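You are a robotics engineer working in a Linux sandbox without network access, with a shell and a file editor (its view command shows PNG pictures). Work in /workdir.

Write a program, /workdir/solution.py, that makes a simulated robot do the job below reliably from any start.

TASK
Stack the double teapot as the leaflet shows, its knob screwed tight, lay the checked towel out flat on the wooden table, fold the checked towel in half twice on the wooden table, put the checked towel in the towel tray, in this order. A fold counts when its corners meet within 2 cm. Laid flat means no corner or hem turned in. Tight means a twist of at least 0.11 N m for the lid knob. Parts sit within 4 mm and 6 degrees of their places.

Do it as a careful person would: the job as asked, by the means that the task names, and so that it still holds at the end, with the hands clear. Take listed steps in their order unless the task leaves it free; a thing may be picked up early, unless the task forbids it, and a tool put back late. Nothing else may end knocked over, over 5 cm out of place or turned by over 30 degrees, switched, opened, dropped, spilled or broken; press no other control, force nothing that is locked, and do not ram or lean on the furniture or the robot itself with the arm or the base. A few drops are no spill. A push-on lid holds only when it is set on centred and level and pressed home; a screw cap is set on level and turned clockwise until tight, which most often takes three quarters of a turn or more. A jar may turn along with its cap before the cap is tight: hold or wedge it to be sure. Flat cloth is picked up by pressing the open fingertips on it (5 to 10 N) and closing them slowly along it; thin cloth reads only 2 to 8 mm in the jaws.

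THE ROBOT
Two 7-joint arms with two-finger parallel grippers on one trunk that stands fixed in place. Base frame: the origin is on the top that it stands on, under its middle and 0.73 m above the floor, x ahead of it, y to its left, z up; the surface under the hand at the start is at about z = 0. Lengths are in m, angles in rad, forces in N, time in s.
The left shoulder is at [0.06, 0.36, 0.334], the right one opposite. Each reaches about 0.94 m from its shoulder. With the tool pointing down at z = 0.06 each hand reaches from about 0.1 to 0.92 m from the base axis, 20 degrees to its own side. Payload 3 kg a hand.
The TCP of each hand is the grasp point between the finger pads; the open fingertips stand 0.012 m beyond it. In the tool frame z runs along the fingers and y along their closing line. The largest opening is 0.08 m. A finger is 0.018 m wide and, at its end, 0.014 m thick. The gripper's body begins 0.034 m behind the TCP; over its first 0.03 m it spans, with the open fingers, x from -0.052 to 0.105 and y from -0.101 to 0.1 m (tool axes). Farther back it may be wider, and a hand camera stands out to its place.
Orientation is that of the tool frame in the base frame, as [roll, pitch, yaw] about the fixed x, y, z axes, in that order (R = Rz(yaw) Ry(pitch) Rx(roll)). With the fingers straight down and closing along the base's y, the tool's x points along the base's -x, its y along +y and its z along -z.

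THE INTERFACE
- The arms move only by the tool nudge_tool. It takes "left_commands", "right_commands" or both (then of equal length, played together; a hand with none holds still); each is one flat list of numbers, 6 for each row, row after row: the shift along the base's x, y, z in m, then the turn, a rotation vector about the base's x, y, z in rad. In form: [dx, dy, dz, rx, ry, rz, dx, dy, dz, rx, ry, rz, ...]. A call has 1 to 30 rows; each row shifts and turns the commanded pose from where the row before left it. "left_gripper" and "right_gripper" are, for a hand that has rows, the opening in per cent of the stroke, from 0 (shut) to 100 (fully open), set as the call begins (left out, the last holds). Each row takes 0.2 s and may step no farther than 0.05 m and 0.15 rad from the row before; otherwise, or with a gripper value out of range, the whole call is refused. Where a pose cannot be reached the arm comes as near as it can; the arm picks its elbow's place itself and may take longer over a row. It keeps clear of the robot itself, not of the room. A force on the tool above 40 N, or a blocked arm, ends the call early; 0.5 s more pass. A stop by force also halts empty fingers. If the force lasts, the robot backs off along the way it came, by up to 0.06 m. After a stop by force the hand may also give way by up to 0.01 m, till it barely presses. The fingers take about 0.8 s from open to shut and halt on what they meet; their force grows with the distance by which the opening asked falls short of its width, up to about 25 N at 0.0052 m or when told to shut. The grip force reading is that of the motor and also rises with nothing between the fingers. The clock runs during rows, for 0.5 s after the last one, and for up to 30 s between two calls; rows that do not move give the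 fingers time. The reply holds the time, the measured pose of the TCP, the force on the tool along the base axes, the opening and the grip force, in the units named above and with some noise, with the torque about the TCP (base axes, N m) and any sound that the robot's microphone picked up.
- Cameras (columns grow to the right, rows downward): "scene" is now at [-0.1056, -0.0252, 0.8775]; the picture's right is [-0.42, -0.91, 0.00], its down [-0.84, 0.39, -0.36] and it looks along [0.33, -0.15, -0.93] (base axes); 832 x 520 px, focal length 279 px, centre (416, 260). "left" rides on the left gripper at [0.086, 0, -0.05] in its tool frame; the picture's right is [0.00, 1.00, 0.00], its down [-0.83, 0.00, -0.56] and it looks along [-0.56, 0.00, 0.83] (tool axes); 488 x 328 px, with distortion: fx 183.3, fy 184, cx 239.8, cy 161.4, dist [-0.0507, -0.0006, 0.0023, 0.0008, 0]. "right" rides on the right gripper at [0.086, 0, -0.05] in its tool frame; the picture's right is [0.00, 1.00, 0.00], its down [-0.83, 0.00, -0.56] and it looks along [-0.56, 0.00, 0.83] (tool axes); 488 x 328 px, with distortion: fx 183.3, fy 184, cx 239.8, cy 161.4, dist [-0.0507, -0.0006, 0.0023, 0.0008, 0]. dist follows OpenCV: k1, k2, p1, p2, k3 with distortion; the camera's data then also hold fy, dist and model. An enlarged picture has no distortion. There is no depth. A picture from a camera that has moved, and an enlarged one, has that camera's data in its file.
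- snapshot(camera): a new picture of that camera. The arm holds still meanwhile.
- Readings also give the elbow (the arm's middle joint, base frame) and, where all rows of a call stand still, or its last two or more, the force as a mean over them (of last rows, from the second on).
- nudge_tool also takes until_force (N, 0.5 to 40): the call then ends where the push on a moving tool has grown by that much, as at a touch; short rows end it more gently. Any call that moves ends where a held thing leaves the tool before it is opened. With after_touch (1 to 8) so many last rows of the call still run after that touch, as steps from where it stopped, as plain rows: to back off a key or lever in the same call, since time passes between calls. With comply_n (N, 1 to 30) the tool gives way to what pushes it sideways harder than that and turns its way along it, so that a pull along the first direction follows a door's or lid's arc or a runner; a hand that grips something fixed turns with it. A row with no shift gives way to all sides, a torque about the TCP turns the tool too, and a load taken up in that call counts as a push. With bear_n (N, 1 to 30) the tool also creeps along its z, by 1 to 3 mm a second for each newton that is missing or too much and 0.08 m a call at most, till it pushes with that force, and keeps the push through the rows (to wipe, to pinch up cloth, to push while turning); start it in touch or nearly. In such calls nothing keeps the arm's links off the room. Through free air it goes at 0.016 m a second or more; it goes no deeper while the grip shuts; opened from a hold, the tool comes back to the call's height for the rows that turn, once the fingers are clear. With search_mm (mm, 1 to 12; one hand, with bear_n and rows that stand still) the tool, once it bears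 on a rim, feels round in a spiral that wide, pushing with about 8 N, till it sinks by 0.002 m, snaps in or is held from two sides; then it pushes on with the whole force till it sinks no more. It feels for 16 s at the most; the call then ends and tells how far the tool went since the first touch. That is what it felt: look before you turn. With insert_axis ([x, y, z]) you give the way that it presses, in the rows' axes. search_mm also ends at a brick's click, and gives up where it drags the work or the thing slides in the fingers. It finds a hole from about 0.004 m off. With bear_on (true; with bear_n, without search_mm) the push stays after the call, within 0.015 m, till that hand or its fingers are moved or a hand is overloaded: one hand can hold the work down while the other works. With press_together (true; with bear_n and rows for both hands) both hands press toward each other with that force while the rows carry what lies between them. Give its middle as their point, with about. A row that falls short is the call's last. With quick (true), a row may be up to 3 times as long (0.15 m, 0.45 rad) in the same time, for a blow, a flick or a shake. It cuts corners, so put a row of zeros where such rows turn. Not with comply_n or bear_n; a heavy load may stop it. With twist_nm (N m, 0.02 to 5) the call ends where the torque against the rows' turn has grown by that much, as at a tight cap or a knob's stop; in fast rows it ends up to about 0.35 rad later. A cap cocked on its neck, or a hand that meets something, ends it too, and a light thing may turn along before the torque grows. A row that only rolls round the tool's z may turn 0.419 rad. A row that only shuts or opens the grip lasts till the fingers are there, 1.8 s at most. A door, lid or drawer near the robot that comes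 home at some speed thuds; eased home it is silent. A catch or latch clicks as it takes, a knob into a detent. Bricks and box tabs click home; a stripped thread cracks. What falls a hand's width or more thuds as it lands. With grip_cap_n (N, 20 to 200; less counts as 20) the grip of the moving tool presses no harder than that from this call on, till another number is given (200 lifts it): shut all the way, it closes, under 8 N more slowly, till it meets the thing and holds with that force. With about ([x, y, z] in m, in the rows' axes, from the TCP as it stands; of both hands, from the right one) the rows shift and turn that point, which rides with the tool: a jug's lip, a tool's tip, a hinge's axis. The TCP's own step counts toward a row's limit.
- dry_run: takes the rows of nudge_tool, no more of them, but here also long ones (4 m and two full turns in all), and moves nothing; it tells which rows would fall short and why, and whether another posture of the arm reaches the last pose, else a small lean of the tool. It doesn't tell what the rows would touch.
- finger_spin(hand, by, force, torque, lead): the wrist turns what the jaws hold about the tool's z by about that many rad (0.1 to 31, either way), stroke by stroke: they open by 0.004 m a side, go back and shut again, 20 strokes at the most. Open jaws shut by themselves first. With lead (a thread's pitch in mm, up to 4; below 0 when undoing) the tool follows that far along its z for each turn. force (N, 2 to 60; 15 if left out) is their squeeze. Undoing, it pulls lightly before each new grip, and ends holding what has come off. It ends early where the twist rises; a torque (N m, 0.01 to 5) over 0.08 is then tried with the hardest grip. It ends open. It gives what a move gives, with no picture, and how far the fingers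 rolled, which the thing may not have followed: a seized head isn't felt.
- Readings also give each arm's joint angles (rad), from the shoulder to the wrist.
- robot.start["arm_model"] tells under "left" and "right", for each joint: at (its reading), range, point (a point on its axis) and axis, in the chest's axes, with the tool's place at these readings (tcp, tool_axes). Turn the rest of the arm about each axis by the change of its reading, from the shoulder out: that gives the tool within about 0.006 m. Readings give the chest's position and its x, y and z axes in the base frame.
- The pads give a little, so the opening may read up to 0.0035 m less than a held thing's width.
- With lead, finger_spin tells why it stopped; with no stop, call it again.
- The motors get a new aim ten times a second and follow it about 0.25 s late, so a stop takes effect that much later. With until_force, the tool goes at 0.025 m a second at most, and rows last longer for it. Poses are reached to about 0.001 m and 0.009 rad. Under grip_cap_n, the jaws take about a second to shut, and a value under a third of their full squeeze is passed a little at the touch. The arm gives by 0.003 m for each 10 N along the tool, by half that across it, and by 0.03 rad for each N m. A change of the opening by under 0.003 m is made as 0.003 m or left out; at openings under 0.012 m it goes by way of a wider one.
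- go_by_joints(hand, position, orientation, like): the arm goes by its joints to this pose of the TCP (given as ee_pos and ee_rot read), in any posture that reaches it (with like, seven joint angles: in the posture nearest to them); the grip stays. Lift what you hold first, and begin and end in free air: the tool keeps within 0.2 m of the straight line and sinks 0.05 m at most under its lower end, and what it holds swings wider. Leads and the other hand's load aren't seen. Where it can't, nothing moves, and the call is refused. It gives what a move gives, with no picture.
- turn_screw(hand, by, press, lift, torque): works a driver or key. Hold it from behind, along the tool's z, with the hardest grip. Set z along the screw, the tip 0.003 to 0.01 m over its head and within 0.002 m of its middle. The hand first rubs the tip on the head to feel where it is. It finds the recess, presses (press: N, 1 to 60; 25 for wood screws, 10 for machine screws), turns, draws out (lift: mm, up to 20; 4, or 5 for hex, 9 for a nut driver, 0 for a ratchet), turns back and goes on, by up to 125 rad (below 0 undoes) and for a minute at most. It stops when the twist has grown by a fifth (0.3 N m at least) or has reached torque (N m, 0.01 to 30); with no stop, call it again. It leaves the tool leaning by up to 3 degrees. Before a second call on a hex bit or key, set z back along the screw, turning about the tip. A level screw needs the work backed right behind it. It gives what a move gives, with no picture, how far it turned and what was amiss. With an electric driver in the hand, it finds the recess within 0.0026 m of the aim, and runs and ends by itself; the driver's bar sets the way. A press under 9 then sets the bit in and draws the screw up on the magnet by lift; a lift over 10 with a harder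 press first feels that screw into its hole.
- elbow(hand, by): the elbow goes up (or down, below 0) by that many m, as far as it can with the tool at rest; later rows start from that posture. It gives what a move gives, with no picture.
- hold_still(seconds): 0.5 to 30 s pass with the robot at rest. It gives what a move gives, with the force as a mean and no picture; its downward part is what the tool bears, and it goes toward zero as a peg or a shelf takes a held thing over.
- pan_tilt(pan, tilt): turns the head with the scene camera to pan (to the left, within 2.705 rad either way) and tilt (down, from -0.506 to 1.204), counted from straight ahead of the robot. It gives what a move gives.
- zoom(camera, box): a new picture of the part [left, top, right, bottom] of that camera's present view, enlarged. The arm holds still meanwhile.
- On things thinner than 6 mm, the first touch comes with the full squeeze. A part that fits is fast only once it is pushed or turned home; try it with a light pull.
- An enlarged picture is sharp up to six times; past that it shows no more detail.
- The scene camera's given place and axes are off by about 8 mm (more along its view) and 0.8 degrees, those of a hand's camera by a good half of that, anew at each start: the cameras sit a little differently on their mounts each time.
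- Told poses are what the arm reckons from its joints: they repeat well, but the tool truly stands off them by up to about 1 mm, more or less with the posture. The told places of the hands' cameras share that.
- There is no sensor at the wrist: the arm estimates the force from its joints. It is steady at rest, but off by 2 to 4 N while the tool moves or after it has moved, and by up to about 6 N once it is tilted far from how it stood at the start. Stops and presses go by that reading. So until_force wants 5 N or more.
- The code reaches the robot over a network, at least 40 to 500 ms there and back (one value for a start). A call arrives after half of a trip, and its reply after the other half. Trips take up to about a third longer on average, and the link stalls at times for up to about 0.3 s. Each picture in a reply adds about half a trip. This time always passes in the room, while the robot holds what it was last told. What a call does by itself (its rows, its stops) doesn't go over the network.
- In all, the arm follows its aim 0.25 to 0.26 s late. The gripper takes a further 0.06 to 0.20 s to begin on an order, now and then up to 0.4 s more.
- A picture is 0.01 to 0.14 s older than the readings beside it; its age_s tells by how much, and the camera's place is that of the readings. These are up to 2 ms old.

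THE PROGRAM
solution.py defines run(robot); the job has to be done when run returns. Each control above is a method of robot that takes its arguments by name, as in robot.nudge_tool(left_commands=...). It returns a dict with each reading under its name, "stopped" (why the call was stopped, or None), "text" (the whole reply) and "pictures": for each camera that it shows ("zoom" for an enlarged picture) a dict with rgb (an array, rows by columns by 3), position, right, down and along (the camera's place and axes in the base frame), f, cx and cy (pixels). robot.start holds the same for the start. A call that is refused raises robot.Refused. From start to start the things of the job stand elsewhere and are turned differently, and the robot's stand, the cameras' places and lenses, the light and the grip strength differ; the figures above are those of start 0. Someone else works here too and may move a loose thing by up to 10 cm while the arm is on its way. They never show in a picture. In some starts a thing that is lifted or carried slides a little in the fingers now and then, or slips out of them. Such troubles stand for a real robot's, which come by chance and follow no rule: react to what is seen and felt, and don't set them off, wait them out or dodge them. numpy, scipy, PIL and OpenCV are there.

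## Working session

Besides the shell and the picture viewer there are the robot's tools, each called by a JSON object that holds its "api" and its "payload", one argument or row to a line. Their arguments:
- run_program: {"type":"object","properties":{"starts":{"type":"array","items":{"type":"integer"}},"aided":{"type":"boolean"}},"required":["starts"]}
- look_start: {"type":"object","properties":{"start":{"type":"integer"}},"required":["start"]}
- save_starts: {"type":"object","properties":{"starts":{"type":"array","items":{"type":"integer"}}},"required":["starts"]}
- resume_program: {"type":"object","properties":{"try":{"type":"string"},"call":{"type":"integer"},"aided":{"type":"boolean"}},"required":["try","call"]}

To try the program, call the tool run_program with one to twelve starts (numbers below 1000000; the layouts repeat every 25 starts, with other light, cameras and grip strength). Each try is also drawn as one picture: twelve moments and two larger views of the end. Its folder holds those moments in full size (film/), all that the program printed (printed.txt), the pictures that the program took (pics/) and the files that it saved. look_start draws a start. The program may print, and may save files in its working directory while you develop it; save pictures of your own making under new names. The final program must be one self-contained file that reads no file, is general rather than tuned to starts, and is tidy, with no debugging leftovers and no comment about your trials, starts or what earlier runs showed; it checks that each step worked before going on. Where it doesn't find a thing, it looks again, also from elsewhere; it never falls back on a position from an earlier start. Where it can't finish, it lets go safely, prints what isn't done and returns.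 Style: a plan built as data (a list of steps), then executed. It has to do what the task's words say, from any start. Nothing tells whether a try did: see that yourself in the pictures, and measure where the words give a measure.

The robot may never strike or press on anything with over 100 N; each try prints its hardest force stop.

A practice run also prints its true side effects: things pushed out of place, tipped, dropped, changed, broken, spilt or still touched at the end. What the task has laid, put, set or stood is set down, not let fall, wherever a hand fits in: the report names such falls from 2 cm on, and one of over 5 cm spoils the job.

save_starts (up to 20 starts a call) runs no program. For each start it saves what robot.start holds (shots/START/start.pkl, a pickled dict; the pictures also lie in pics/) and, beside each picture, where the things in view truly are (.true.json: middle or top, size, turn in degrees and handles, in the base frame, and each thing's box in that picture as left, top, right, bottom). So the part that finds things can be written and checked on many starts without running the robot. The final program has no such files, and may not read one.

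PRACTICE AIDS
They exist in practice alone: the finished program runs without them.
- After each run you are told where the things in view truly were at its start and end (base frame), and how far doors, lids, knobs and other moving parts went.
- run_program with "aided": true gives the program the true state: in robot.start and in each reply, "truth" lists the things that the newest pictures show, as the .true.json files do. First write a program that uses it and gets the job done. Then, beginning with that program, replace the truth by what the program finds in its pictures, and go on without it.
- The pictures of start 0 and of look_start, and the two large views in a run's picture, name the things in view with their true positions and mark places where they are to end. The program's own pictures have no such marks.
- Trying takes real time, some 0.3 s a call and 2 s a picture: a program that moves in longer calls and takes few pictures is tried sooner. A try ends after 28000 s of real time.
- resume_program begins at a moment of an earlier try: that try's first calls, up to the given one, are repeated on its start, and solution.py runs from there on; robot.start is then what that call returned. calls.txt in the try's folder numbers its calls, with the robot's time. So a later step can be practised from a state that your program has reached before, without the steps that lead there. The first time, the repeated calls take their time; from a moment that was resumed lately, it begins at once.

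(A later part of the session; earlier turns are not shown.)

{"api": "run_program", "payload": {
  "starts": [212,213,214,215,216,217,218,219,220,221,222,223]
}}

```text
start 212: the program ran to its end; ended at 597 s after 328 calls; force stops 1, the hardest at 40 N; side effects: none; picture: runs/186_start212/film.png
truly, at the start (base frame, m): enamel kettle middle [0.558, -0.316, 0.06], turned 45.0 degrees; enamel teapot middle [0.698, -0.502, 0.046], turned -126.0 degrees; tea strainer middle [0.82, -0.277, 0.032], turned 147.0 degrees; teapot lid middle [0.857, -0.382, 0.02], turned -89.0 degrees; knob collar middle [0.572, -0.047, 0.004], turned 131.0 degrees; lid knob middle [0.718, -0.18, 0.01], turned -179.0 degrees; checked towel middle [0.315, -0.086, 0.01], its own corners [[0.502, -0.074, 0.001], [0.3, 0.113, 0.001], [0.312, -0.094, 0.013], [0.313, -0.292, 0.002]], 59% lying open; wooden table top [0.265, -0.251, 0.0], turned 135.0 degrees; towel tray top [0.144, 0.168, 0.004], turned 121.0 degrees; drying board middle [0.622, -0.339, 0.005], turned 135.0 degrees; teapot leaflet middle [0.463, -0.617, 0.133], turned 135.0 degrees
truly, at the end (base frame, m): enamel kettle middle [0.559, -0.315, 0.06], turned 45.0 degrees; enamel teapot middle [0.562, -0.313, 0.142], turned 43.0 degrees; tea strainer middle [0.558, -0.314, 0.167], turned 125.0 degrees; teapot lid middle [0.557, -0.314, 0.207], turned 124.0 degrees; knob collar middle [0.557, -0.314, 0.213], turned -57.0 degrees; lid knob middle [0.557, -0.314, 0.227], turned 14.0 degrees; checked towel middle [0.158, 0.166, 0.009], its own corners [[0.201, 0.275, 0.014], [0.197, 0.272, 0.005], [0.205, 0.277, 0.006], [0.201, 0.274, 0.012]], 27% lying open; wooden table top [0.265, -0.251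, 0.0], turned 135.0 degrees; towel tray top [0.153, 0.174, 0.004], turned 121.0 degrees; towel tray middle [0.153, 0.174, 0.015], turned 121.0 degrees
The job is done.

start 213: the program ran to its end; ended at 592 s after 344 calls; force stops 0; side effects: none; picture: runs/186_start213/film.png
truly, at the start (base frame, m): enamel kettle middle [0.523, -0.28, 0.06], turned 45.0 degrees; enamel teapot middle [0.641, -0.428, 0.05], turned 97.0 degrees; tea strainer middle [0.803, -0.372, 0.028], turned -105.0 degrees; teapot lid middle [0.724, -0.264, 0.03], turned -63.0 degrees; knob collar middle [0.405, -0.215, 0.004], turned -166.0 degrees; lid knob middle [0.58, -0.052, 0.01], turned 168.0 degrees; checked towel middle [0.299, -0.07, 0.01], its own corners [[0.485, -0.042, 0.001], [0.267, 0.128, 0.001], [0.297, -0.078, 0.013], [0.314, -0.275, 0.002]], 59% lying open; wooden table top [0.23, -0.216, 0.0], turned 135.0 degrees; towel tray top [0.152, 0.16, 0.004], turned 137.0 degrees; drying board middle [0.587, -0.304, 0.005], turned 135.0 degrees; teapot leaflet middle [0.468, -0.605, 0.133], turned 139.0 degrees
truly, at the end (base frame, m): enamel kettle middle [0.523, -0.28, 0.06], turned 45.0 degrees; enamel teapot middle [0.526, -0.278, 0.142], turned 44.0 degrees; tea strainer middle [0.523, -0.282, 0.167], turned -158.0 degrees; teapot lid middle [0.523, -0.282, 0.207], turned -177.0 degrees; knob collar middle [0.523, -0.282, 0.213], turned 63.0 degrees; lid knob middle [0.523, -0.282, 0.227], turned 32.0 degrees; checked towel middle [0.175, 0.173, 0.01], its own corners [[0.193, 0.286, 0.015], [0.182, 0.284, 0.005], [0.189, 0.291, 0.006], [0.188, 0.289, 0.013]], 27% lying open; wooden table top [0.23, -0.216, 0.0], turned 135.0 degrees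; towel tray top [0.165, 0.174, 0.004], turned 137.0 degrees; towel tray middle [0.165, 0.174, 0.015], turned 137.0 degrees
put the lid on the strainer: the lid is no longer where it was
The job is done.

start 214: the program ran to its end; ended at 578 s after 335 calls; force stops 0; side effects: none; picture: runs/186_start214/film.png
truly, at the start (base frame, m): enamel kettle middle [0.596, -0.341, 0.06], turned 50.0 degrees; enamel teapot middle [0.781, -0.502, 0.041], turned 127.0 degrees; tea strainer middle [0.851, -0.335, 0.038], turned -118.0 degrees; teapot lid middle [0.763, -0.209, 0.025], turned 142.0 degrees; knob collar middle [0.487, -0.212, 0.004], turned -83.0 degrees; lid knob middle [0.595, -0.074, 0.01], turned 151.0 degrees; checked towel middle [0.343, -0.101, 0.01], its own corners [[0.531, -0.101, 0.001], [0.344, 0.099, 0.001], [0.341, -0.109, 0.013], [0.328, -0.306, 0.002]], 60% lying open; wooden table top [0.265, -0.251, 0.0], turned 135.0 degrees; towel tray top [0.18, 0.158, 0.004], turned 138.0 degrees; teapot leaflet middle [0.494, -0.611, 0.133], turned 134.0 degrees; drying board middle [0.661, -0.36, 0.005], turned 140.0 degrees
truly, at the end (base frame, m): enamel kettle middle [0.596, -0.341, 0.06], turned 50.0 degrees; enamel teapot middle [0.599, -0.341, 0.142], turned 49.0 degrees; tea strainer middle [0.598, -0.345, 0.167], turned -131.0 degrees; teapot lid middle [0.597, -0.344, 0.207], turned 17.0 degrees; knob collar middle [0.596, -0.344, 0.213], turned 149.0 degrees; lid knob middle [0.597, -0.344, 0.227], turned 0.0 degrees; checked towel middle [0.203, 0.17, 0.009], its own corners [[0.22, 0.286, 0.014], [0.211, 0.281, 0.005], [0.218, 0.287, 0.005], [0.218, 0.286, 0.013]], 27% lying open; wooden table top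 [0.265, -0.251, 0.0], turned 135.0 degrees; towel tray top [0.192, 0.171, 0.004], turned 138.0 degrees; towel tray middle [0.192, 0.171, 0.015], turned 138.0 degrees
The job is done.

start 215: the program ran to its end; ended at 681 s after 409 calls; force stops 1, the hardest at 40 N; side effects: none; picture: runs/186_start215/film.png
truly, at the start (base frame, m): enamel kettle middle [0.558, -0.316, 0.06], turned 45.0 degrees; enamel teapot middle [0.643, -0.446, 0.05], turned 45.0 degrees; tea strainer middle [0.787, -0.465, 0.028], turned 79.0 degrees; teapot lid middle [0.863, -0.323, 0.021], turned -40.0 degrees; knob collar middle [0.723, -0.301, 0.014], turned -117.0 degrees; lid knob middle [0.848, -0.405, 0.01], turned 138.0 degrees; checked towel middle [0.343, -0.125, 0.01], its own corners [[0.531, -0.137, 0.001], [0.357, 0.075, 0.001], [0.34, -0.132, 0.013], [0.314, -0.327, 0.002]], 60% lying open; wooden table top [0.265, -0.251, 0.0], turned 135.0 degrees; towel tray top [0.172, 0.162, 0.004], turned 152.0 degrees; drying board middle [0.622, -0.339, 0.005], turned 135.0 degrees; teapot leaflet middle [0.463, -0.623, 0.133], turned 127.0 degrees
truly, at the end (base frame, m): enamel kettle middle [0.559, -0.315, 0.06], turned 45.0 degrees; enamel teapot middle [0.561, -0.315, 0.142], turned 47.0 degrees; tea strainer middle [0.559, -0.319, 0.167], turned -133.0 degrees; teapot lid middle [0.558, -0.319, 0.207], turned -174.0 degrees; knob collar middle [0.558, -0.319, 0.213], turned 107.0 degrees; lid knob middle [0.558, -0.319, 0.227], turned 4.0 degrees; checked towel middle [0.191, 0.171, 0.009], its own corners [[0.177, 0.29, 0.012], [0.17, 0.28, 0.005], [0.174, 0.289, 0.006], [0.175, 0.289, 0.011]], 28% lying open; wooden table top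 [0.265, -0.251, 0.0], turned 135.0 degrees; towel tray top [0.179, 0.175, 0.004], turned 152.0 degrees; towel tray middle [0.179, 0.175, 0.015], turned 152.0 degrees
find the things: the views of the kettle do not agree
find the things: the views of the kettle do not agree
set the teapot on the kettle: the teapot is no longer where it was
The job is done.

start 216: the program ran to its end; ended at 915 s after 439 calls; force stops 1, the hardest at 40 N; side effects: none; picture: runs/186_start216/film.png
truly, at the start (base frame, m): enamel kettle middle [0.374, -0.542, 0.06], turned -178.0 degrees; enamel teapot middle [0.339, -0.753, 0.045], turned -178.0 degrees; tea strainer middle [0.583, -0.676, 0.028], turned -101.0 degrees; teapot lid middle [0.507, -0.758, 0.02], turned 105.0 degrees; knob collar middle [0.566, -0.451, 0.011], turned 56.0 degrees; lid knob middle [0.457, -0.407, 0.01], turned -93.0 degrees; checked towel middle [0.42, -0.221, 0.01], its own corners [[0.557, -0.348, 0.001], [0.556, -0.075, 0.001], [0.413, -0.224, 0.013], [0.269, -0.36, 0.002]], 59% lying open; wooden table top [0.21, -0.265, 0.0], turned 90.0 degrees; towel tray top [0.418, 0.11, 0.004], turned 99.0 degrees; drying board middle [0.4, -0.58, 0.005], turned 90.0 degrees; towel tray middle [0.418, 0.11, 0.015], turned 99.0 degrees; teapot leaflet middle [0.104, -0.727, 0.133], turned 90.0 degrees
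truly, at the end (base frame, m): enamel kettle middle [0.384, -0.554, 0.06], turned 112.0 degrees; enamel teapot middle [0.38, -0.556, 0.142], turned -179.0 degrees; tea strainer middle [0.385, -0.556, 0.167], turned 92.0 degrees; teapot lid middle [0.385, -0.557, 0.207], turned -8.0 degrees; knob collar middle [0.385, -0.557, 0.213], turned -78.0 degrees; lid knob middle [0.385, -0.557, 0.227], turned 140.0 degrees; checked towel middle [0.455, 0.106, 0.01], its own corners [[0.542, 0.179, 0.013], [0.531, 0.192, 0.005], [0.538, 0.192, 0.006], [0.537, 0.186, 0.013]], 27% lying open; wooden table top [0.21, -0.265, 0.0], turned 90.0 degrees; towel tray top [0.444, 0.115, 0.004], turned 98.0 degrees; jar of coconut middle [0.495, 0.65, 0.033], turned 84.0 degrees; box of cocoa middle [0.38, 0.645, 0.031], turned 84.0 degrees; jar of pudding mix middle [0.515, 0.75, 0.033], turned 88.0 degrees; box of vanilla sugar middle [0.405, 0.75, 0.018], turned 88.0 degrees; box of chocolate drops middle [0.31, 0.74, 0.019], turned 88.0 degrees; towel tray middle [0.444, 0.115, 0.015], turned 98.0 degrees
set the teapot on the kettle: the teapot does not sit right
set the teapot on the kettle: the teapot does not sit right
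set the teapot on the kettle: the teapot does not sit right
The job is done.

start 217: the program ran to its end; ended at 593 s after 333 calls; force stops 1, the hardest at 40 N; side effects: none; picture: runs/186_start217/film.png
truly, at the start (base frame, m): enamel kettle middle [0.559, -0.315, 0.06], turned 45.0 degrees; enamel teapot middle [0.643, -0.446, 0.05], turned 45.0 degrees; tea strainer middle [0.81, -0.436, 0.028], turned 46.0 degrees; teapot lid middle [0.711, -0.206, 0.03], turned -113.0 degrees; knob collar middle [0.843, -0.371, 0.004], turned -67.0 degrees; lid knob middle [0.615, -0.077, 0.01], turned 43.0 degrees; checked towel middle [0.365, -0.117, 0.01], its own corners [[0.553, -0.107, 0.001], [0.354, 0.083, 0.001], [0.363, -0.124, 0.013], [0.361, -0.322, 0.002]], 59% lying open; wooden table top [0.265, -0.251, 0.0], turned 135.0 degrees; towel tray top [0.168, 0.143, 0.004], turned 126.0 degrees; teapot leaflet middle [0.456, -0.652, 0.133], turned 125.0 degrees; drying board middle [0.622, -0.339, 0.005], turned 135.0 degrees
truly, at the end (base frame, m): enamel kettle middle [0.559, -0.315, 0.06], turned 45.0 degrees; enamel teapot middle [0.561, -0.313, 0.142], turned 47.0 degrees; tea strainer middle [0.558, -0.317, 0.167], turned -82.0 degrees; teapot lid middle [0.558, -0.317, 0.207], turned 127.0 degrees; knob collar middle [0.557, -0.318, 0.213], turned -167.0 degrees; lid knob middle [0.558, -0.317, 0.227], turned -76.0 degrees; checked towel middle [0.198, 0.155, 0.009], its own corners [[0.239, 0.26, 0.022], [0.228, 0.264, 0.005], [0.236, 0.267, 0.005], [0.235, 0.265, 0.015]], 27% lying open; wooden table top [0.265, -0.251, 0.0], turned 135.0 degrees; towel tray top [0.184, 0.155, 0.004], turned 126.0 degrees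; towel tray middle [0.184, 0.155, 0.015], turned 126.0 degrees
The job is done.

start 218: the program ran to its end; ended at 677 s after 384 calls; force stops 0; side effects: none; picture: runs/186_start218/film.png
truly, at the start (base frame, m): enamel kettle middle [0.581, -0.327, 0.06], turned 43.0 degrees; enamel teapot middle [0.721, -0.509, 0.046], turned 53.0 degrees; tea strainer middle [0.894, -0.39, 0.026], turned -139.0 degrees; teapot lid middle [0.791, -0.29, 0.03], turned 123.0 degrees; knob collar middle [0.739, -0.226, 0.014], turned -129.0 degrees; lid knob middle [0.657, -0.149, 0.02], turned 137.0 degrees; checked towel middle [0.37, -0.15, 0.01], its own corners [[0.557, -0.157, 0.001], [0.377, 0.05, 0.001], [0.367, -0.157, 0.013], [0.346, -0.354, 0.002]], 59% lying open; wooden table top [0.265, -0.251, 0.0], turned 135.0 degrees; towel tray top [0.134, 0.155, 0.004], turned 132.0 degrees; drying board middle [0.645, -0.353, 0.005], turned 133.0 degrees; teapot leaflet middle [0.49, -0.67, 0.133], turned 124.0 degrees
truly, at the end (base frame, m): enamel kettle middle [0.582, -0.327, 0.06], turned 43.0 degrees; enamel teapot middle [0.584, -0.326, 0.142], turned 44.0 degrees; tea strainer middle [0.58, -0.329, 0.167], turned -49.0 degrees; teapot lid middle [0.58, -0.329, 0.207], turned -13.0 degrees; knob collar middle [0.58, -0.329, 0.213], turned 73.0 degrees; lid knob middle [0.58, -0.329, 0.227], turned 6.0 degrees; checked towel middle [0.151, 0.158, 0.009], its own corners [[0.18, 0.273, 0.015], [0.171, 0.269, 0.005], [0.179, 0.273, 0.006], [0.176, 0.273, 0.013]], 27% lying open; wooden table top [0.265, -0.251, 0.0], turned 135.0 degrees; towel tray top [0.144, 0.164, 0.004], turned 132.0 degrees; towel tray middle [0.144,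 0.164, 0.015], turned 132.0 degrees
The job is done.

start 219: the program ran to its end; ended at 627 s after 322 calls; force stops 0; side effects: none; picture: runs/186_start219/film.png
truly, at the start (base frame, m): enamel kettle middle [0.598, -0.35, 0.06], turned 46.0 degrees; enamel teapot middle [0.751, -0.515, 0.047], turned -179.0 degrees; tea strainer middle [0.875, -0.355, 0.038], turned -76.0 degrees; teapot lid middle [0.755, -0.302, 0.03], turned 136.0 degrees; knob collar middle [0.527, -0.145, 0.004], turned 67.0 degrees; lid knob middle [0.586, -0.122, 0.01], turned 48.0 degrees; checked towel middle [0.331, -0.089, 0.01], its own corners [[0.519, -0.092, 0.001], [0.334, 0.111, 0.001], [0.328, -0.097, 0.013], [0.313, -0.294, 0.002]], 59% lying open; wooden table top [0.265, -0.251, 0.0], turned 135.0 degrees; towel tray top [0.151, 0.179, 0.004], turned 141.0 degrees; drying board middle [0.663, -0.372, 0.005], turned 136.0 degrees; teapot leaflet middle [0.48, -0.653, 0.133], turned 128.0 degrees
truly, at the end (base frame, m): enamel kettle middle [0.599, -0.35, 0.06], turned 46.0 degrees; enamel teapot middle [0.602, -0.347, 0.142], turned 47.0 degrees; tea strainer middle [0.6, -0.351, 0.167], turned -75.0 degrees; teapot lid middle [0.599, -0.351, 0.207], turned -9.0 degrees; knob collar middle [0.599, -0.351, 0.213], turned -100.0 degrees; lid knob middle [0.599, -0.351, 0.227], turned -128.0 degrees; checked towel middle [0.169, 0.191, 0.009], its own corners [[0.177, 0.308, 0.007], [0.172, 0.303, 0.005], [0.18, 0.309, 0.005], [0.174, 0.308, 0.006]], 27% lying open; wooden table top [0.265, -0.251, 0.0], turned 135.0 degrees; towel tray top [0.16, 0.192, 0.004], turned 141.0 degrees; towel tray middle [0.16, 0.192, 0.015], turned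 141.0 degrees
The job is done.

start 220: the program ran to its end; ended at 574 s after 339 calls; force stops 1, the hardest at 40 N; side effects: none; picture: runs/186_start220/film.png
truly, at the start (base frame, m): enamel kettle middle [0.558, -0.316, 0.06], turned 45.0 degrees; enamel teapot middle [0.643, -0.446, 0.05], turned 45.0 degrees; tea strainer middle [0.657, -0.111, 0.032], turned -81.0 degrees; teapot lid middle [0.716, -0.271, 0.03], turned 135.0 degrees; knob collar middle [0.87, -0.397, 0.004], turned -78.0 degrees; lid knob middle [0.828, -0.282, 0.01], turned -8.0 degrees; checked towel middle [0.353, -0.118, 0.01], its own corners [[0.54, -0.094, 0.001], [0.33, 0.08, 0.001], [0.351, -0.127, 0.013], [0.363, -0.323, 0.002]], 60% lying open; wooden table top [0.265, -0.251, 0.0], turned 135.0 degrees; towel tray top [0.134, 0.15, 0.004], turned 136.0 degrees; drying board middle [0.622, -0.339, 0.005], turned 135.0 degrees; teapot leaflet middle [0.472, -0.639, 0.133], turned 145.0 degrees
truly, at the end (base frame, m): enamel kettle middle [0.559, -0.316, 0.06], turned 45.0 degrees; enamel teapot middle [0.562, -0.314, 0.142], turned 48.0 degrees; tea strainer middle [0.559, -0.316, 0.167], turned -129.0 degrees; teapot lid middle [0.558, -0.315, 0.207], turned 29.0 degrees; knob collar middle [0.558, -0.315, 0.213], turned -119.0 degrees; lid knob middle [0.558, -0.315, 0.227], turned -123.0 degrees; checked towel middle [0.16, 0.162, 0.01], its own corners [[0.178, 0.276, 0.014], [0.166, 0.271, 0.005], [0.171, 0.278, 0.006], [0.167, 0.277, 0.015]], 27% lying open; wooden table top [0.265, -0.251, 0.0], turned 135.0 degrees; towel tray top [0.145, 0.162, 0.004], turned 136.0 degrees; towel tray middle [0.145, 0.162, 0.015], turned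 136.0 degrees
The job is done.

start 221: the program ran to its end; ended at 701 s after 360 calls; force stops 0; side effects: none; picture: runs/186_start221/film.png
truly, at the start (base frame, m): enamel kettle middle [0.558, -0.316, 0.06], turned 45.0 degrees; enamel teapot middle [0.764, -0.47, 0.04], turned 134.0 degrees; tea strainer middle [0.76, -0.289, 0.038], turned -24.0 degrees; teapot lid middle [0.846, -0.388, 0.02], turned 162.0 degrees; knob collar middle [0.508, -0.179, 0.004], turned 68.0 degrees; lid knob middle [0.67, -0.122, 0.01], turned -30.0 degrees; checked towel middle [0.385, -0.05, 0.01], its own corners [[0.572, -0.041, 0.001], [0.375, 0.15, 0.001], [0.383, -0.058, 0.013], [0.38, -0.255, 0.002]], 59% lying open; wooden table top [0.265, -0.251, 0.0], turned 135.0 degrees; towel tray top [0.165, 0.153, 0.004], turned 145.0 degrees; drying board middle [0.622, -0.339, 0.005], turned 135.0 degrees; teapot leaflet middle [0.444, -0.641, 0.133], turned 148.0 degrees
truly, at the end (base frame, m): enamel kettle middle [0.559, -0.315, 0.06], turned 45.0 degrees; enamel teapot middle [0.562, -0.314, 0.142], turned 43.0 degrees; tea strainer middle [0.56, -0.317, 0.167], turned 163.0 degrees; teapot lid middle [0.56, -0.316, 0.207], turned 116.0 degrees; knob collar middle [0.56, -0.316, 0.213], turned -19.0 degrees; lid knob middle [0.56, -0.316, 0.227], turned -119.0 degrees; checked towel middle [0.182, 0.165, 0.008], its own corners [[0.183, 0.284, 0.012], [0.173, 0.275, 0.005], [0.181, 0.281, 0.005], [0.18, 0.284, 0.012]], 27% lying open; wooden table top [0.265, -0.251, 0.0], turned 135.0 degrees; towel tray top [0.174, 0.166, 0.004], turned 145.0 degrees; towel tray middle [0.174, 0.166, 0.015], turned 145.0 degrees
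The job is done.

start 222: the program ran to its end; ended at 818 s after 396 calls; force stops 1, the hardest at 40 N; side effects: none; picture: runs/186_start222/film.png
truly, at the start (base frame, m): enamel kettle middle [0.57, -0.386, 0.06], turned 46.0 degrees; enamel teapot middle [0.658, -0.515, 0.05], turned 46.0 degrees; tea strainer middle [0.864, -0.374, 0.028], turned 30.0 degrees; teapot lid middle [0.727, -0.338, 0.03], turned 136.0 degrees; knob collar middle [0.816, -0.602, 0.004], turned 1.0 degrees; lid knob middle [0.605, -0.183, 0.01], turned 104.0 degrees; checked towel middle [0.352, -0.211, 0.01], its own corners [[0.537, -0.18, 0.001], [0.318, -0.013, 0.001], [0.351, -0.219, 0.013], [0.37, -0.415, 0.002]], 60% lying open; wooden table top [0.265, -0.322, 0.0], turned 135.0 degrees; towel tray top [0.175, 0.12, 0.004], turned 137.0 degrees; teapot leaflet middle [0.481, -0.71, 0.133], turned 143.0 degrees
truly, at the end (base frame, m): enamel kettle middle [0.573, -0.378, 0.06], turned 34.0 degrees; enamel teapot middle [0.574, -0.375, 0.142], turned 63.0 degrees; tea strainer middle [0.572, -0.379, 0.167], turned 4.0 degrees; teapot lid middle [0.571, -0.379, 0.207], turned 3.0 degrees; knob collar middle [0.572, -0.379, 0.213], turned -113.0 degrees; lid knob middle [0.571, -0.379, 0.227], turned -25.0 degrees; checked towel middle [0.194, 0.129, 0.009], its own corners [[0.215, 0.246, 0.013], [0.204, 0.24, 0.005], [0.211, 0.245, 0.005], [0.213, 0.245, 0.012]], 27% lying open; wooden table top [0.265, -0.322, 0.0], turned 135.0 degrees; towel tray top [0.185, 0.131, 0.004], turned 137.0 degrees; towel tray middle [0.185, 0.131, 0.015], turned 137.0 degrees
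set the teapot on the kettle: the teapot is no longer where it was
put the strainer in the teapot: the strainer does not go into its place
The job is done.

start 223: the program ran to its end; ended at 597 s after 348 calls; force stops 2, the hardest at 40 N; side effects: none; picture: runs/186_start223/film.png
truly, at the start (base frame, m): enamel kettle middle [0.559, -0.315, 0.06], turned 45.0 degrees; enamel teapot middle [0.67, -0.473, 0.05], turned 134.0 degrees; tea strainer middle [0.779, -0.373, 0.038], turned -96.0 degrees; teapot lid middle [0.716, -0.271, 0.03], turned 135.0 degrees; knob collar middle [0.849, -0.328, 0.009], turned 47.0 degrees; lid knob middle [0.605, -0.122, 0.01], turned -45.0 degrees; checked towel middle [0.322, -0.095, 0.01], its own corners [[0.51, -0.102, 0.001], [0.33, 0.105, 0.002], [0.319, -0.102, 0.013], [0.298, -0.298, 0.002]], 58% lying open; wooden table top [0.265, -0.251, 0.0], turned 135.0 degrees; towel tray top [0.154, 0.147, 0.004], turned 129.0 degrees; teapot leaflet middle [0.408, -0.585, 0.133], turned 136.0 degrees; drying board middle [0.622, -0.339, 0.005], turned 135.0 degrees
truly, at the end (base frame, m): enamel kettle middle [0.558, -0.319, 0.06], turned 43.0 degrees; enamel teapot middle [0.56, -0.316, 0.142], turned 45.0 degrees; tea strainer middle [0.556, -0.318, 0.167], turned -147.0 degrees; teapot lid middle [0.555, -0.318, 0.207], turned 29.0 degrees; knob collar middle [0.556, -0.318, 0.213], turned -65.0 degrees; lid knob middle [0.555, -0.318, 0.227], turned -179.0 degrees; checked towel middle [0.176, 0.154, 0.01], its own corners [[0.206, 0.266, 0.014], [0.194, 0.263, 0.005], [0.201, 0.268, 0.005], [0.2, 0.267, 0.013]], 27% lying open; wooden table top [0.265, -0.251, 0.0], turned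 135.0 degrees; towel tray top [0.166, 0.158, 0.004], turned 129.0 degrees; towel tray middle [0.166, 0.158, 0.015], turned 129.0 degrees
move parts that would be hard to reach: stopped in row 7 (right hand): the force on the tool passed its limit at 40 N (the readings are from after the stop); the commanded pose is now the measured one
The job is done.
```

View /workdir/runs/186_start216/film.png

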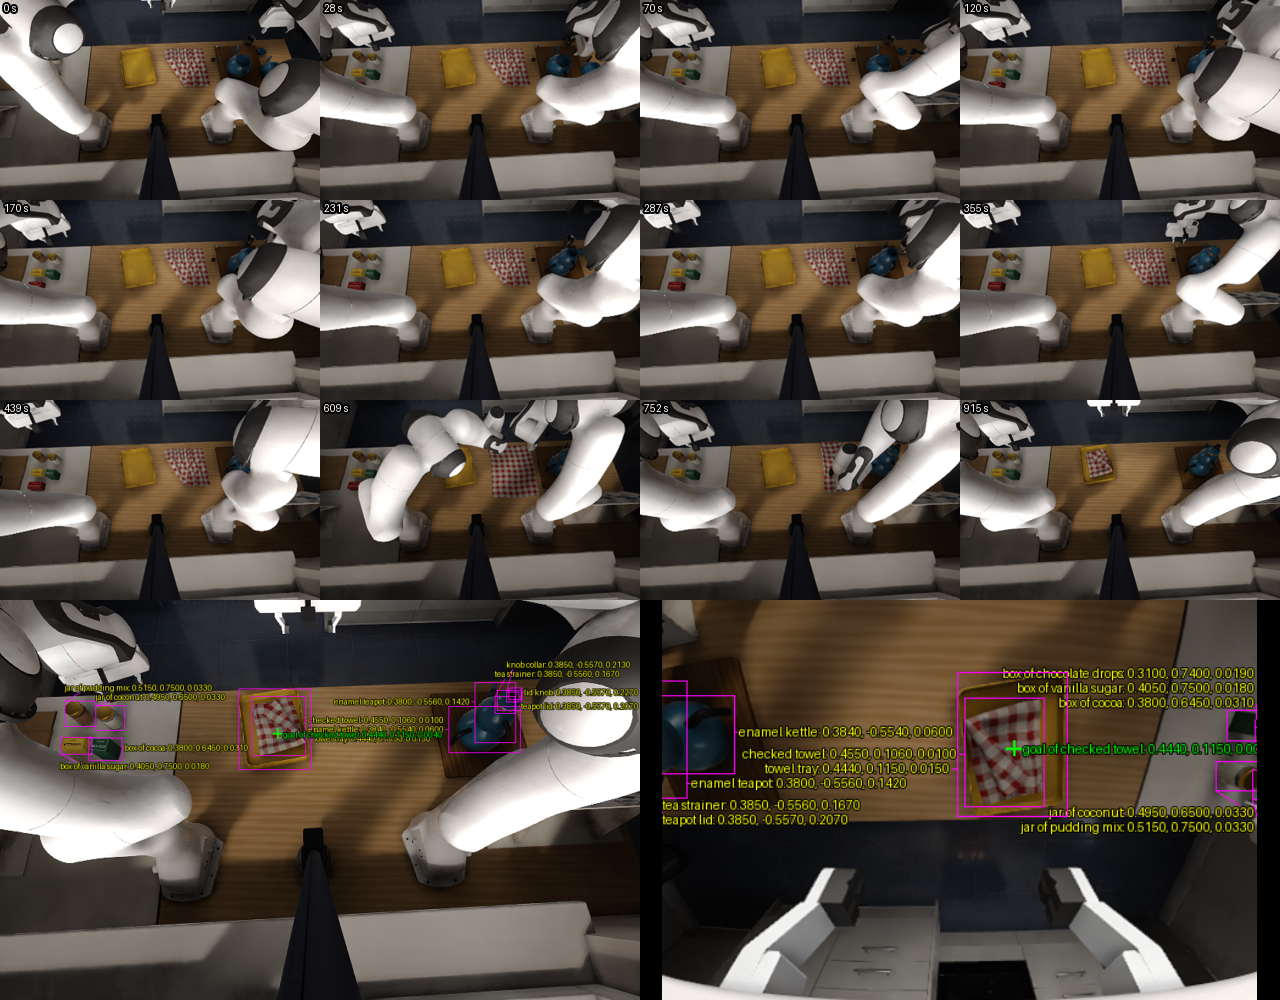

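```bash
cd /workdir; cp solution.py dev/sol_186.py; cat dev/mp; cat dev/zp | head -30; ls runs/186_start216/pics | head -70 | tr '\n' ' '; sed -n 20,90p runs/186_start216/calls.txt | awk '{printf "%s:%s:%s ", $1,$2,substr($4,1,2)}'
```

```text
#!/usr/bin/env python
# mp RUN [first] [count]: montage of a run's zoom pictures
import glob,cv2,numpy as np,sys
a=int(sys.argv[2]) if sys.argv[2:] else 0; n=int(sys.argv[3]) if sys.argv[3:] else 12
ims=[]
for p in sorted(glob.glob('/workdir/runs/%s*/pics/*_zoom.png'%sys.argv[1]))[a:][:n]:
    im=cv2.imread(p); im=cv2.resize(np.clip(im*(100/im.mean()),0,255).astype(np.uint8),(366,246)); cv2.putText(im,p[-12:-9],(3,14),0,0.5,(0,255,255)); ims.append(im)
ims+=[0*ims[0]]*(-len(ims)%4)
cv2.imwrite('/workdir/pics/m1.png',np.vstack([np.hstack(ims[i:i+4]) for i in range(0,len(ims),4)]))
#!/usr/bin/env python
# zp RUN:start:call,... : montage of the zoom pictures taken at (or last before) these calls
import sys,glob,cv2,numpy as np
ims=[]
for a in sys.argv[1:]:
    run,st,cs=a.split(':'); d='/workdir/runs/%s_start%s'%(run,st)
    pics=sorted(glob.glob(d+'/pics/*_zoom.png')); z=[int(l.split()[0]) for l in open(d+'/calls.txt') if l[0].isdigit() and l.split()[-1]=='zoom'][-len(pics):]
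    for c in cs.split(','):
        k=max(i for i,x in enumerate(z) if x<=int(c)); print(st,z[k],pics[k][-12:-9],end='; '); im=cv2.imread(pics[k]); ims.append(cv2.resize(np.clip(im*(100/im.mean()),0,255).astype(np.uint8),(366,246)))
ims+=[0*ims[0]]*(-len(ims)%3)
cv2.imwrite('/workdir/pics/m0.png',np.vstack([np.hstack(ims[i:i+3]) for i in range(0,len(ims),3)]))
000_left.json 000_left.png 000_right.json 000_right.png 000_scene.json 000_scene.png 002_zoom.json 002_zoom.png 005_zoom.json 005_zoom.png 006_zoom.json 006_zoom.png 007_zoom.json 007_zoom.png 008_zoom.json 008_zoom.png 009_zoom.json 009_zoom.png 012_zoom.json 012_zoom.png 014_zoom.json 014_zoom.png 017_zoom.json 017_zoom.png 020_zoom.json 020_zoom.png 023_zoom.json 023_zoom.png 025_zoom.json 025_zoom.png 028_zoom.json 028_zoom.png 030_zoom.json 030_zoom.png 033_zoom.json 033_zoom.png 040_zoom.json 040_zoom.png 053_zoom.json 053_zoom.png 056_zoom.json 056_zoom.png 063_zoom.json 063_zoom.png 066_zoom.json 066_zoom.png 068_zoom.json 068_zoom.png 075_zoom.json 075_zoom.png 087_zoom.json 087_zoom.png 089_zoom.json 089_zoom.png 096_zoom.json 096_zoom.png 098_zoom.json 098_zoom.png 101_zoom.json 101_zoom.png 108_zoom.json 108_zoom.png 119_zoom.json 119_zoom.png 121_zoom.json 121_zoom.png 128_zoom.json 128_zoom.png 130_zoom.json 130_zoom.png 20:50.2:zo 21:58.1:nu 22:58.5:zo 23:60.5:nu 24:60.8:zo 25:63.8:nu 26:64.2:zo 27:65.7:nu 28:68.2:nu 29:70.1:nu 30:71.6:nu 31:74.6:nu 32:75.0:zo 33:77.6:nu 34:78.7:nu 35:80.4:nu 36:81.8:nu 37:83.2:nu 38:101.1:nu 39:103.0:nu 40:104.5:nu 41:106.2:nu 42:106.6:zo 43:108.5:nu 44:108.9:zo 45:111.4:nu 46:113.1:nu 47:114.2:nu 48:115.9:nu 49:117.3:nu 50:117.8:zo 51:119.7:nu 52:120.1:zo 53:123.1:nu 54:123.5:zo 55:125.0:nu 56:127.6:nu 57:129.5:nu 58:131.5:nu 59:133.0:nu 60:133.4:zo 61:136.2:nu 62:137.2:nu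 63:139.0:nu 64:140.4:nu 65:141.7:nu 66:159.6:nu 67:161.5:nu 68:163.0:nu 69:164.6:nu 70:165.0:zo 71:167.0:nu 72:167.3:zo 73:170.0:nu 74:171.7:nu 75:172.8:nu 76:174.5:nu 77:176.0:nu 78:176.4:zo 79:178.3:nu 80:178.7:zo 81:181.9:nu 82:182.4:zo 83:183.9:nu 84:186.4:nu 85:188.4:nu 86:190.3:nu 87:191.8:nu 88:192.2:zo 89:195.0:nu 90:196.2:nu 
```

```bash
cd /workdir && dev/mp 186_start216 10 20
```

```text
(no output)
```

View /workdir/pics/m1.png

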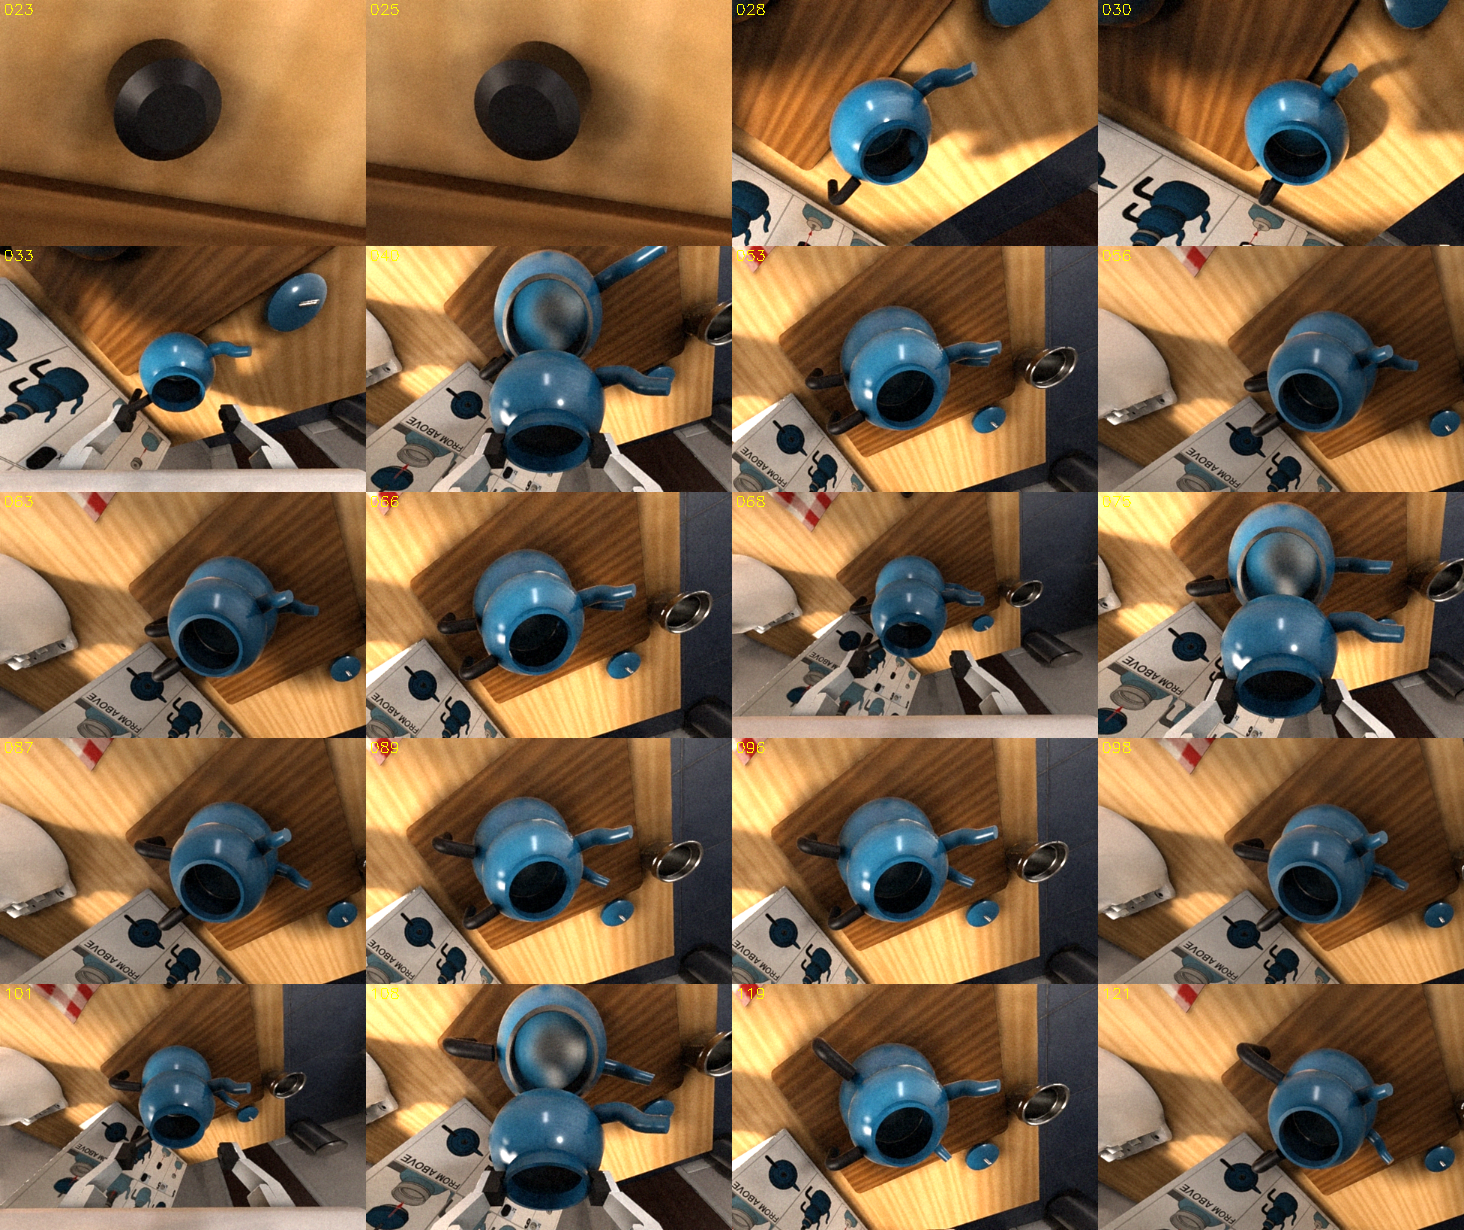

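```bash
cd /workdir && cat dev/x_whole.py; cat dev/x_w.py | cut -c1-220 | head -70; cat mx; dev/mp 186_start222 12 24; awk '{if ($2-p>12) print $1,$2-p; p=$2}' runs/186_start222/calls.txt | tr '\n' ';'; for r in runs/186_start2* runs/181_start2*; do echo -n "$r: "; awk '{if ($2-p>14 && $4=="nudge_tool") printf "%s ", $1; p=$2}' $r/calls.txt; echo; done
```

```text
LOOSE=False; HANG=0
_cit=check_in_tray
def check_in_tray(sc):
    if 'checked towel' in _TR: C=truth(); log('  TRAY',spread(C),ts(C-C[2]*[1,1,0]),_TR['checked towel']['top_z'],'c%d'%_N[0])
    _cit(sc)
def _surveyed(r,sc):
    json.dump([sc.right.mount.tolist(),sc.right.wood.tolist()],open('mount.json','w'))
    bad=[k.name+_err(k,p) for k,p in sc.things.items() if _NAMES[k.name] in _TR and norm(carry(p,k.centre)-_TR[_NAMES[k.name]]['centre'])>0.012]
    if bad: log('  survey',*bad)
_trouble_with2=trouble_with; _T=[0]
class Stop(Exception): pass
def trouble_with(scene,name,action,*a):
    t=_trouble_with2(scene,name,action,*a)
    if t is None and name=='find the things': _surveyed(None,scene)
    if t is not None and ('towel' in name):
        _T[0]+=1
        if _T[0]>5: raise Stop
    if t is not None and 'nowhere' in str(t):
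        _T[0]+=3
        if _T[0]>5: raise Stop
    return t
_run=run
def run(robot):
    try: _run(robot)
    except Stop: pass
import json
_D={}
def rec(sc,label,**k):
    if 'checked towel' not in _TR: return
    T=sc.table; B=np.array([T.along,T.out,UP]).T; f=lambda p:np.round(1000*np.asarray(p)@B,1).tolist()
    _D.setdefault(label,[]).append(dict(C=f(truth()),top=_TR['checked towel']['top_z'],l=f(sc.left.pose.p),r=f(sc.right.pose.p),g=[sc.left.gap,sc.right.gap],c=_N[0],t=sc.rig.state['t'],**{a:f(b) for a,b in k.items()})); 
def stage(sc,label):
    if label=='stretched' and HANG: C=tiny(sc); log('  stretched',ts(C),sc.left.reading('wrist_force'),sc.right.reading('wrist_force'))
    if label=='doubled' and HANG: C=tiny(sc); log('  hang',ts(C[0]-C[3]),ts(C[1]-C[2]))
    if label not in('held 2','half','end','hung','held 4','in','free'): return
    if label!='free': sc.right.rig.call('zoom',camera='right',box=[0,0,488,328])
    rec(sc,label)
def seen(sc,corner,b): sc.corner=corner; rec(sc,'seen',corner=corner,beyond=b)
_wrap('look_at_towel',lambda r,sc,*a:rec(sc,'look',quad=r))
def towel_only(robot,*more):
    sc=fake_scene(robot)
    carry_out(sc,[Step('lay',lay_flat,(),2),Step('fold once',fold_once,(),1),Step('fold again',fold_twice,(),1)]+[Step(f.__name__,f,(),1) for f in more])
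    return sc
_lies=lies
def lies(sc,form):
    # loose teapot parts lie beside the towel only in towel-only runs
    if form is SPREAD or not LOOSE: return _lies(sc,form)
    m=Outline.misfit; Outline.misfit=lambda *a:0
    try: return _lies(sc,form)
    finally: Outline.misfit=m
LOOSE=True
HANG=1
#!/bin/bash
cd /workdir; python dev/gen.py; ./mk dev/x_dbg.py dev/x_state.py dev/x_t.py "$@" dev/x_e.py
17 18.3;75 17.5;84 17.2;runs/186_start212: 17 
runs/186_start213: 
runs/186_start214: 
runs/186_start215: 57 
runs/186_start216: 17 38 66 94 
runs/186_start217: 
runs/186_start218: 17 
runs/186_start219: 17 
runs/186_start220: 
runs/186_start221: 
runs/186_start222: 17 75 84 
runs/186_start223: 
runs/181_start200: 
runs/181_start201: 17 
runs/181_start202: 
runs/181_start203: 17 
runs/181_start204: 17 
runs/181_start205: 17 92 118 
runs/181_start206: 
runs/181_start207: 17 
runs/181_start208: 17 
runs/181_start209: 17 
runs/181_start210: 18 
runs/181_start211: 
```

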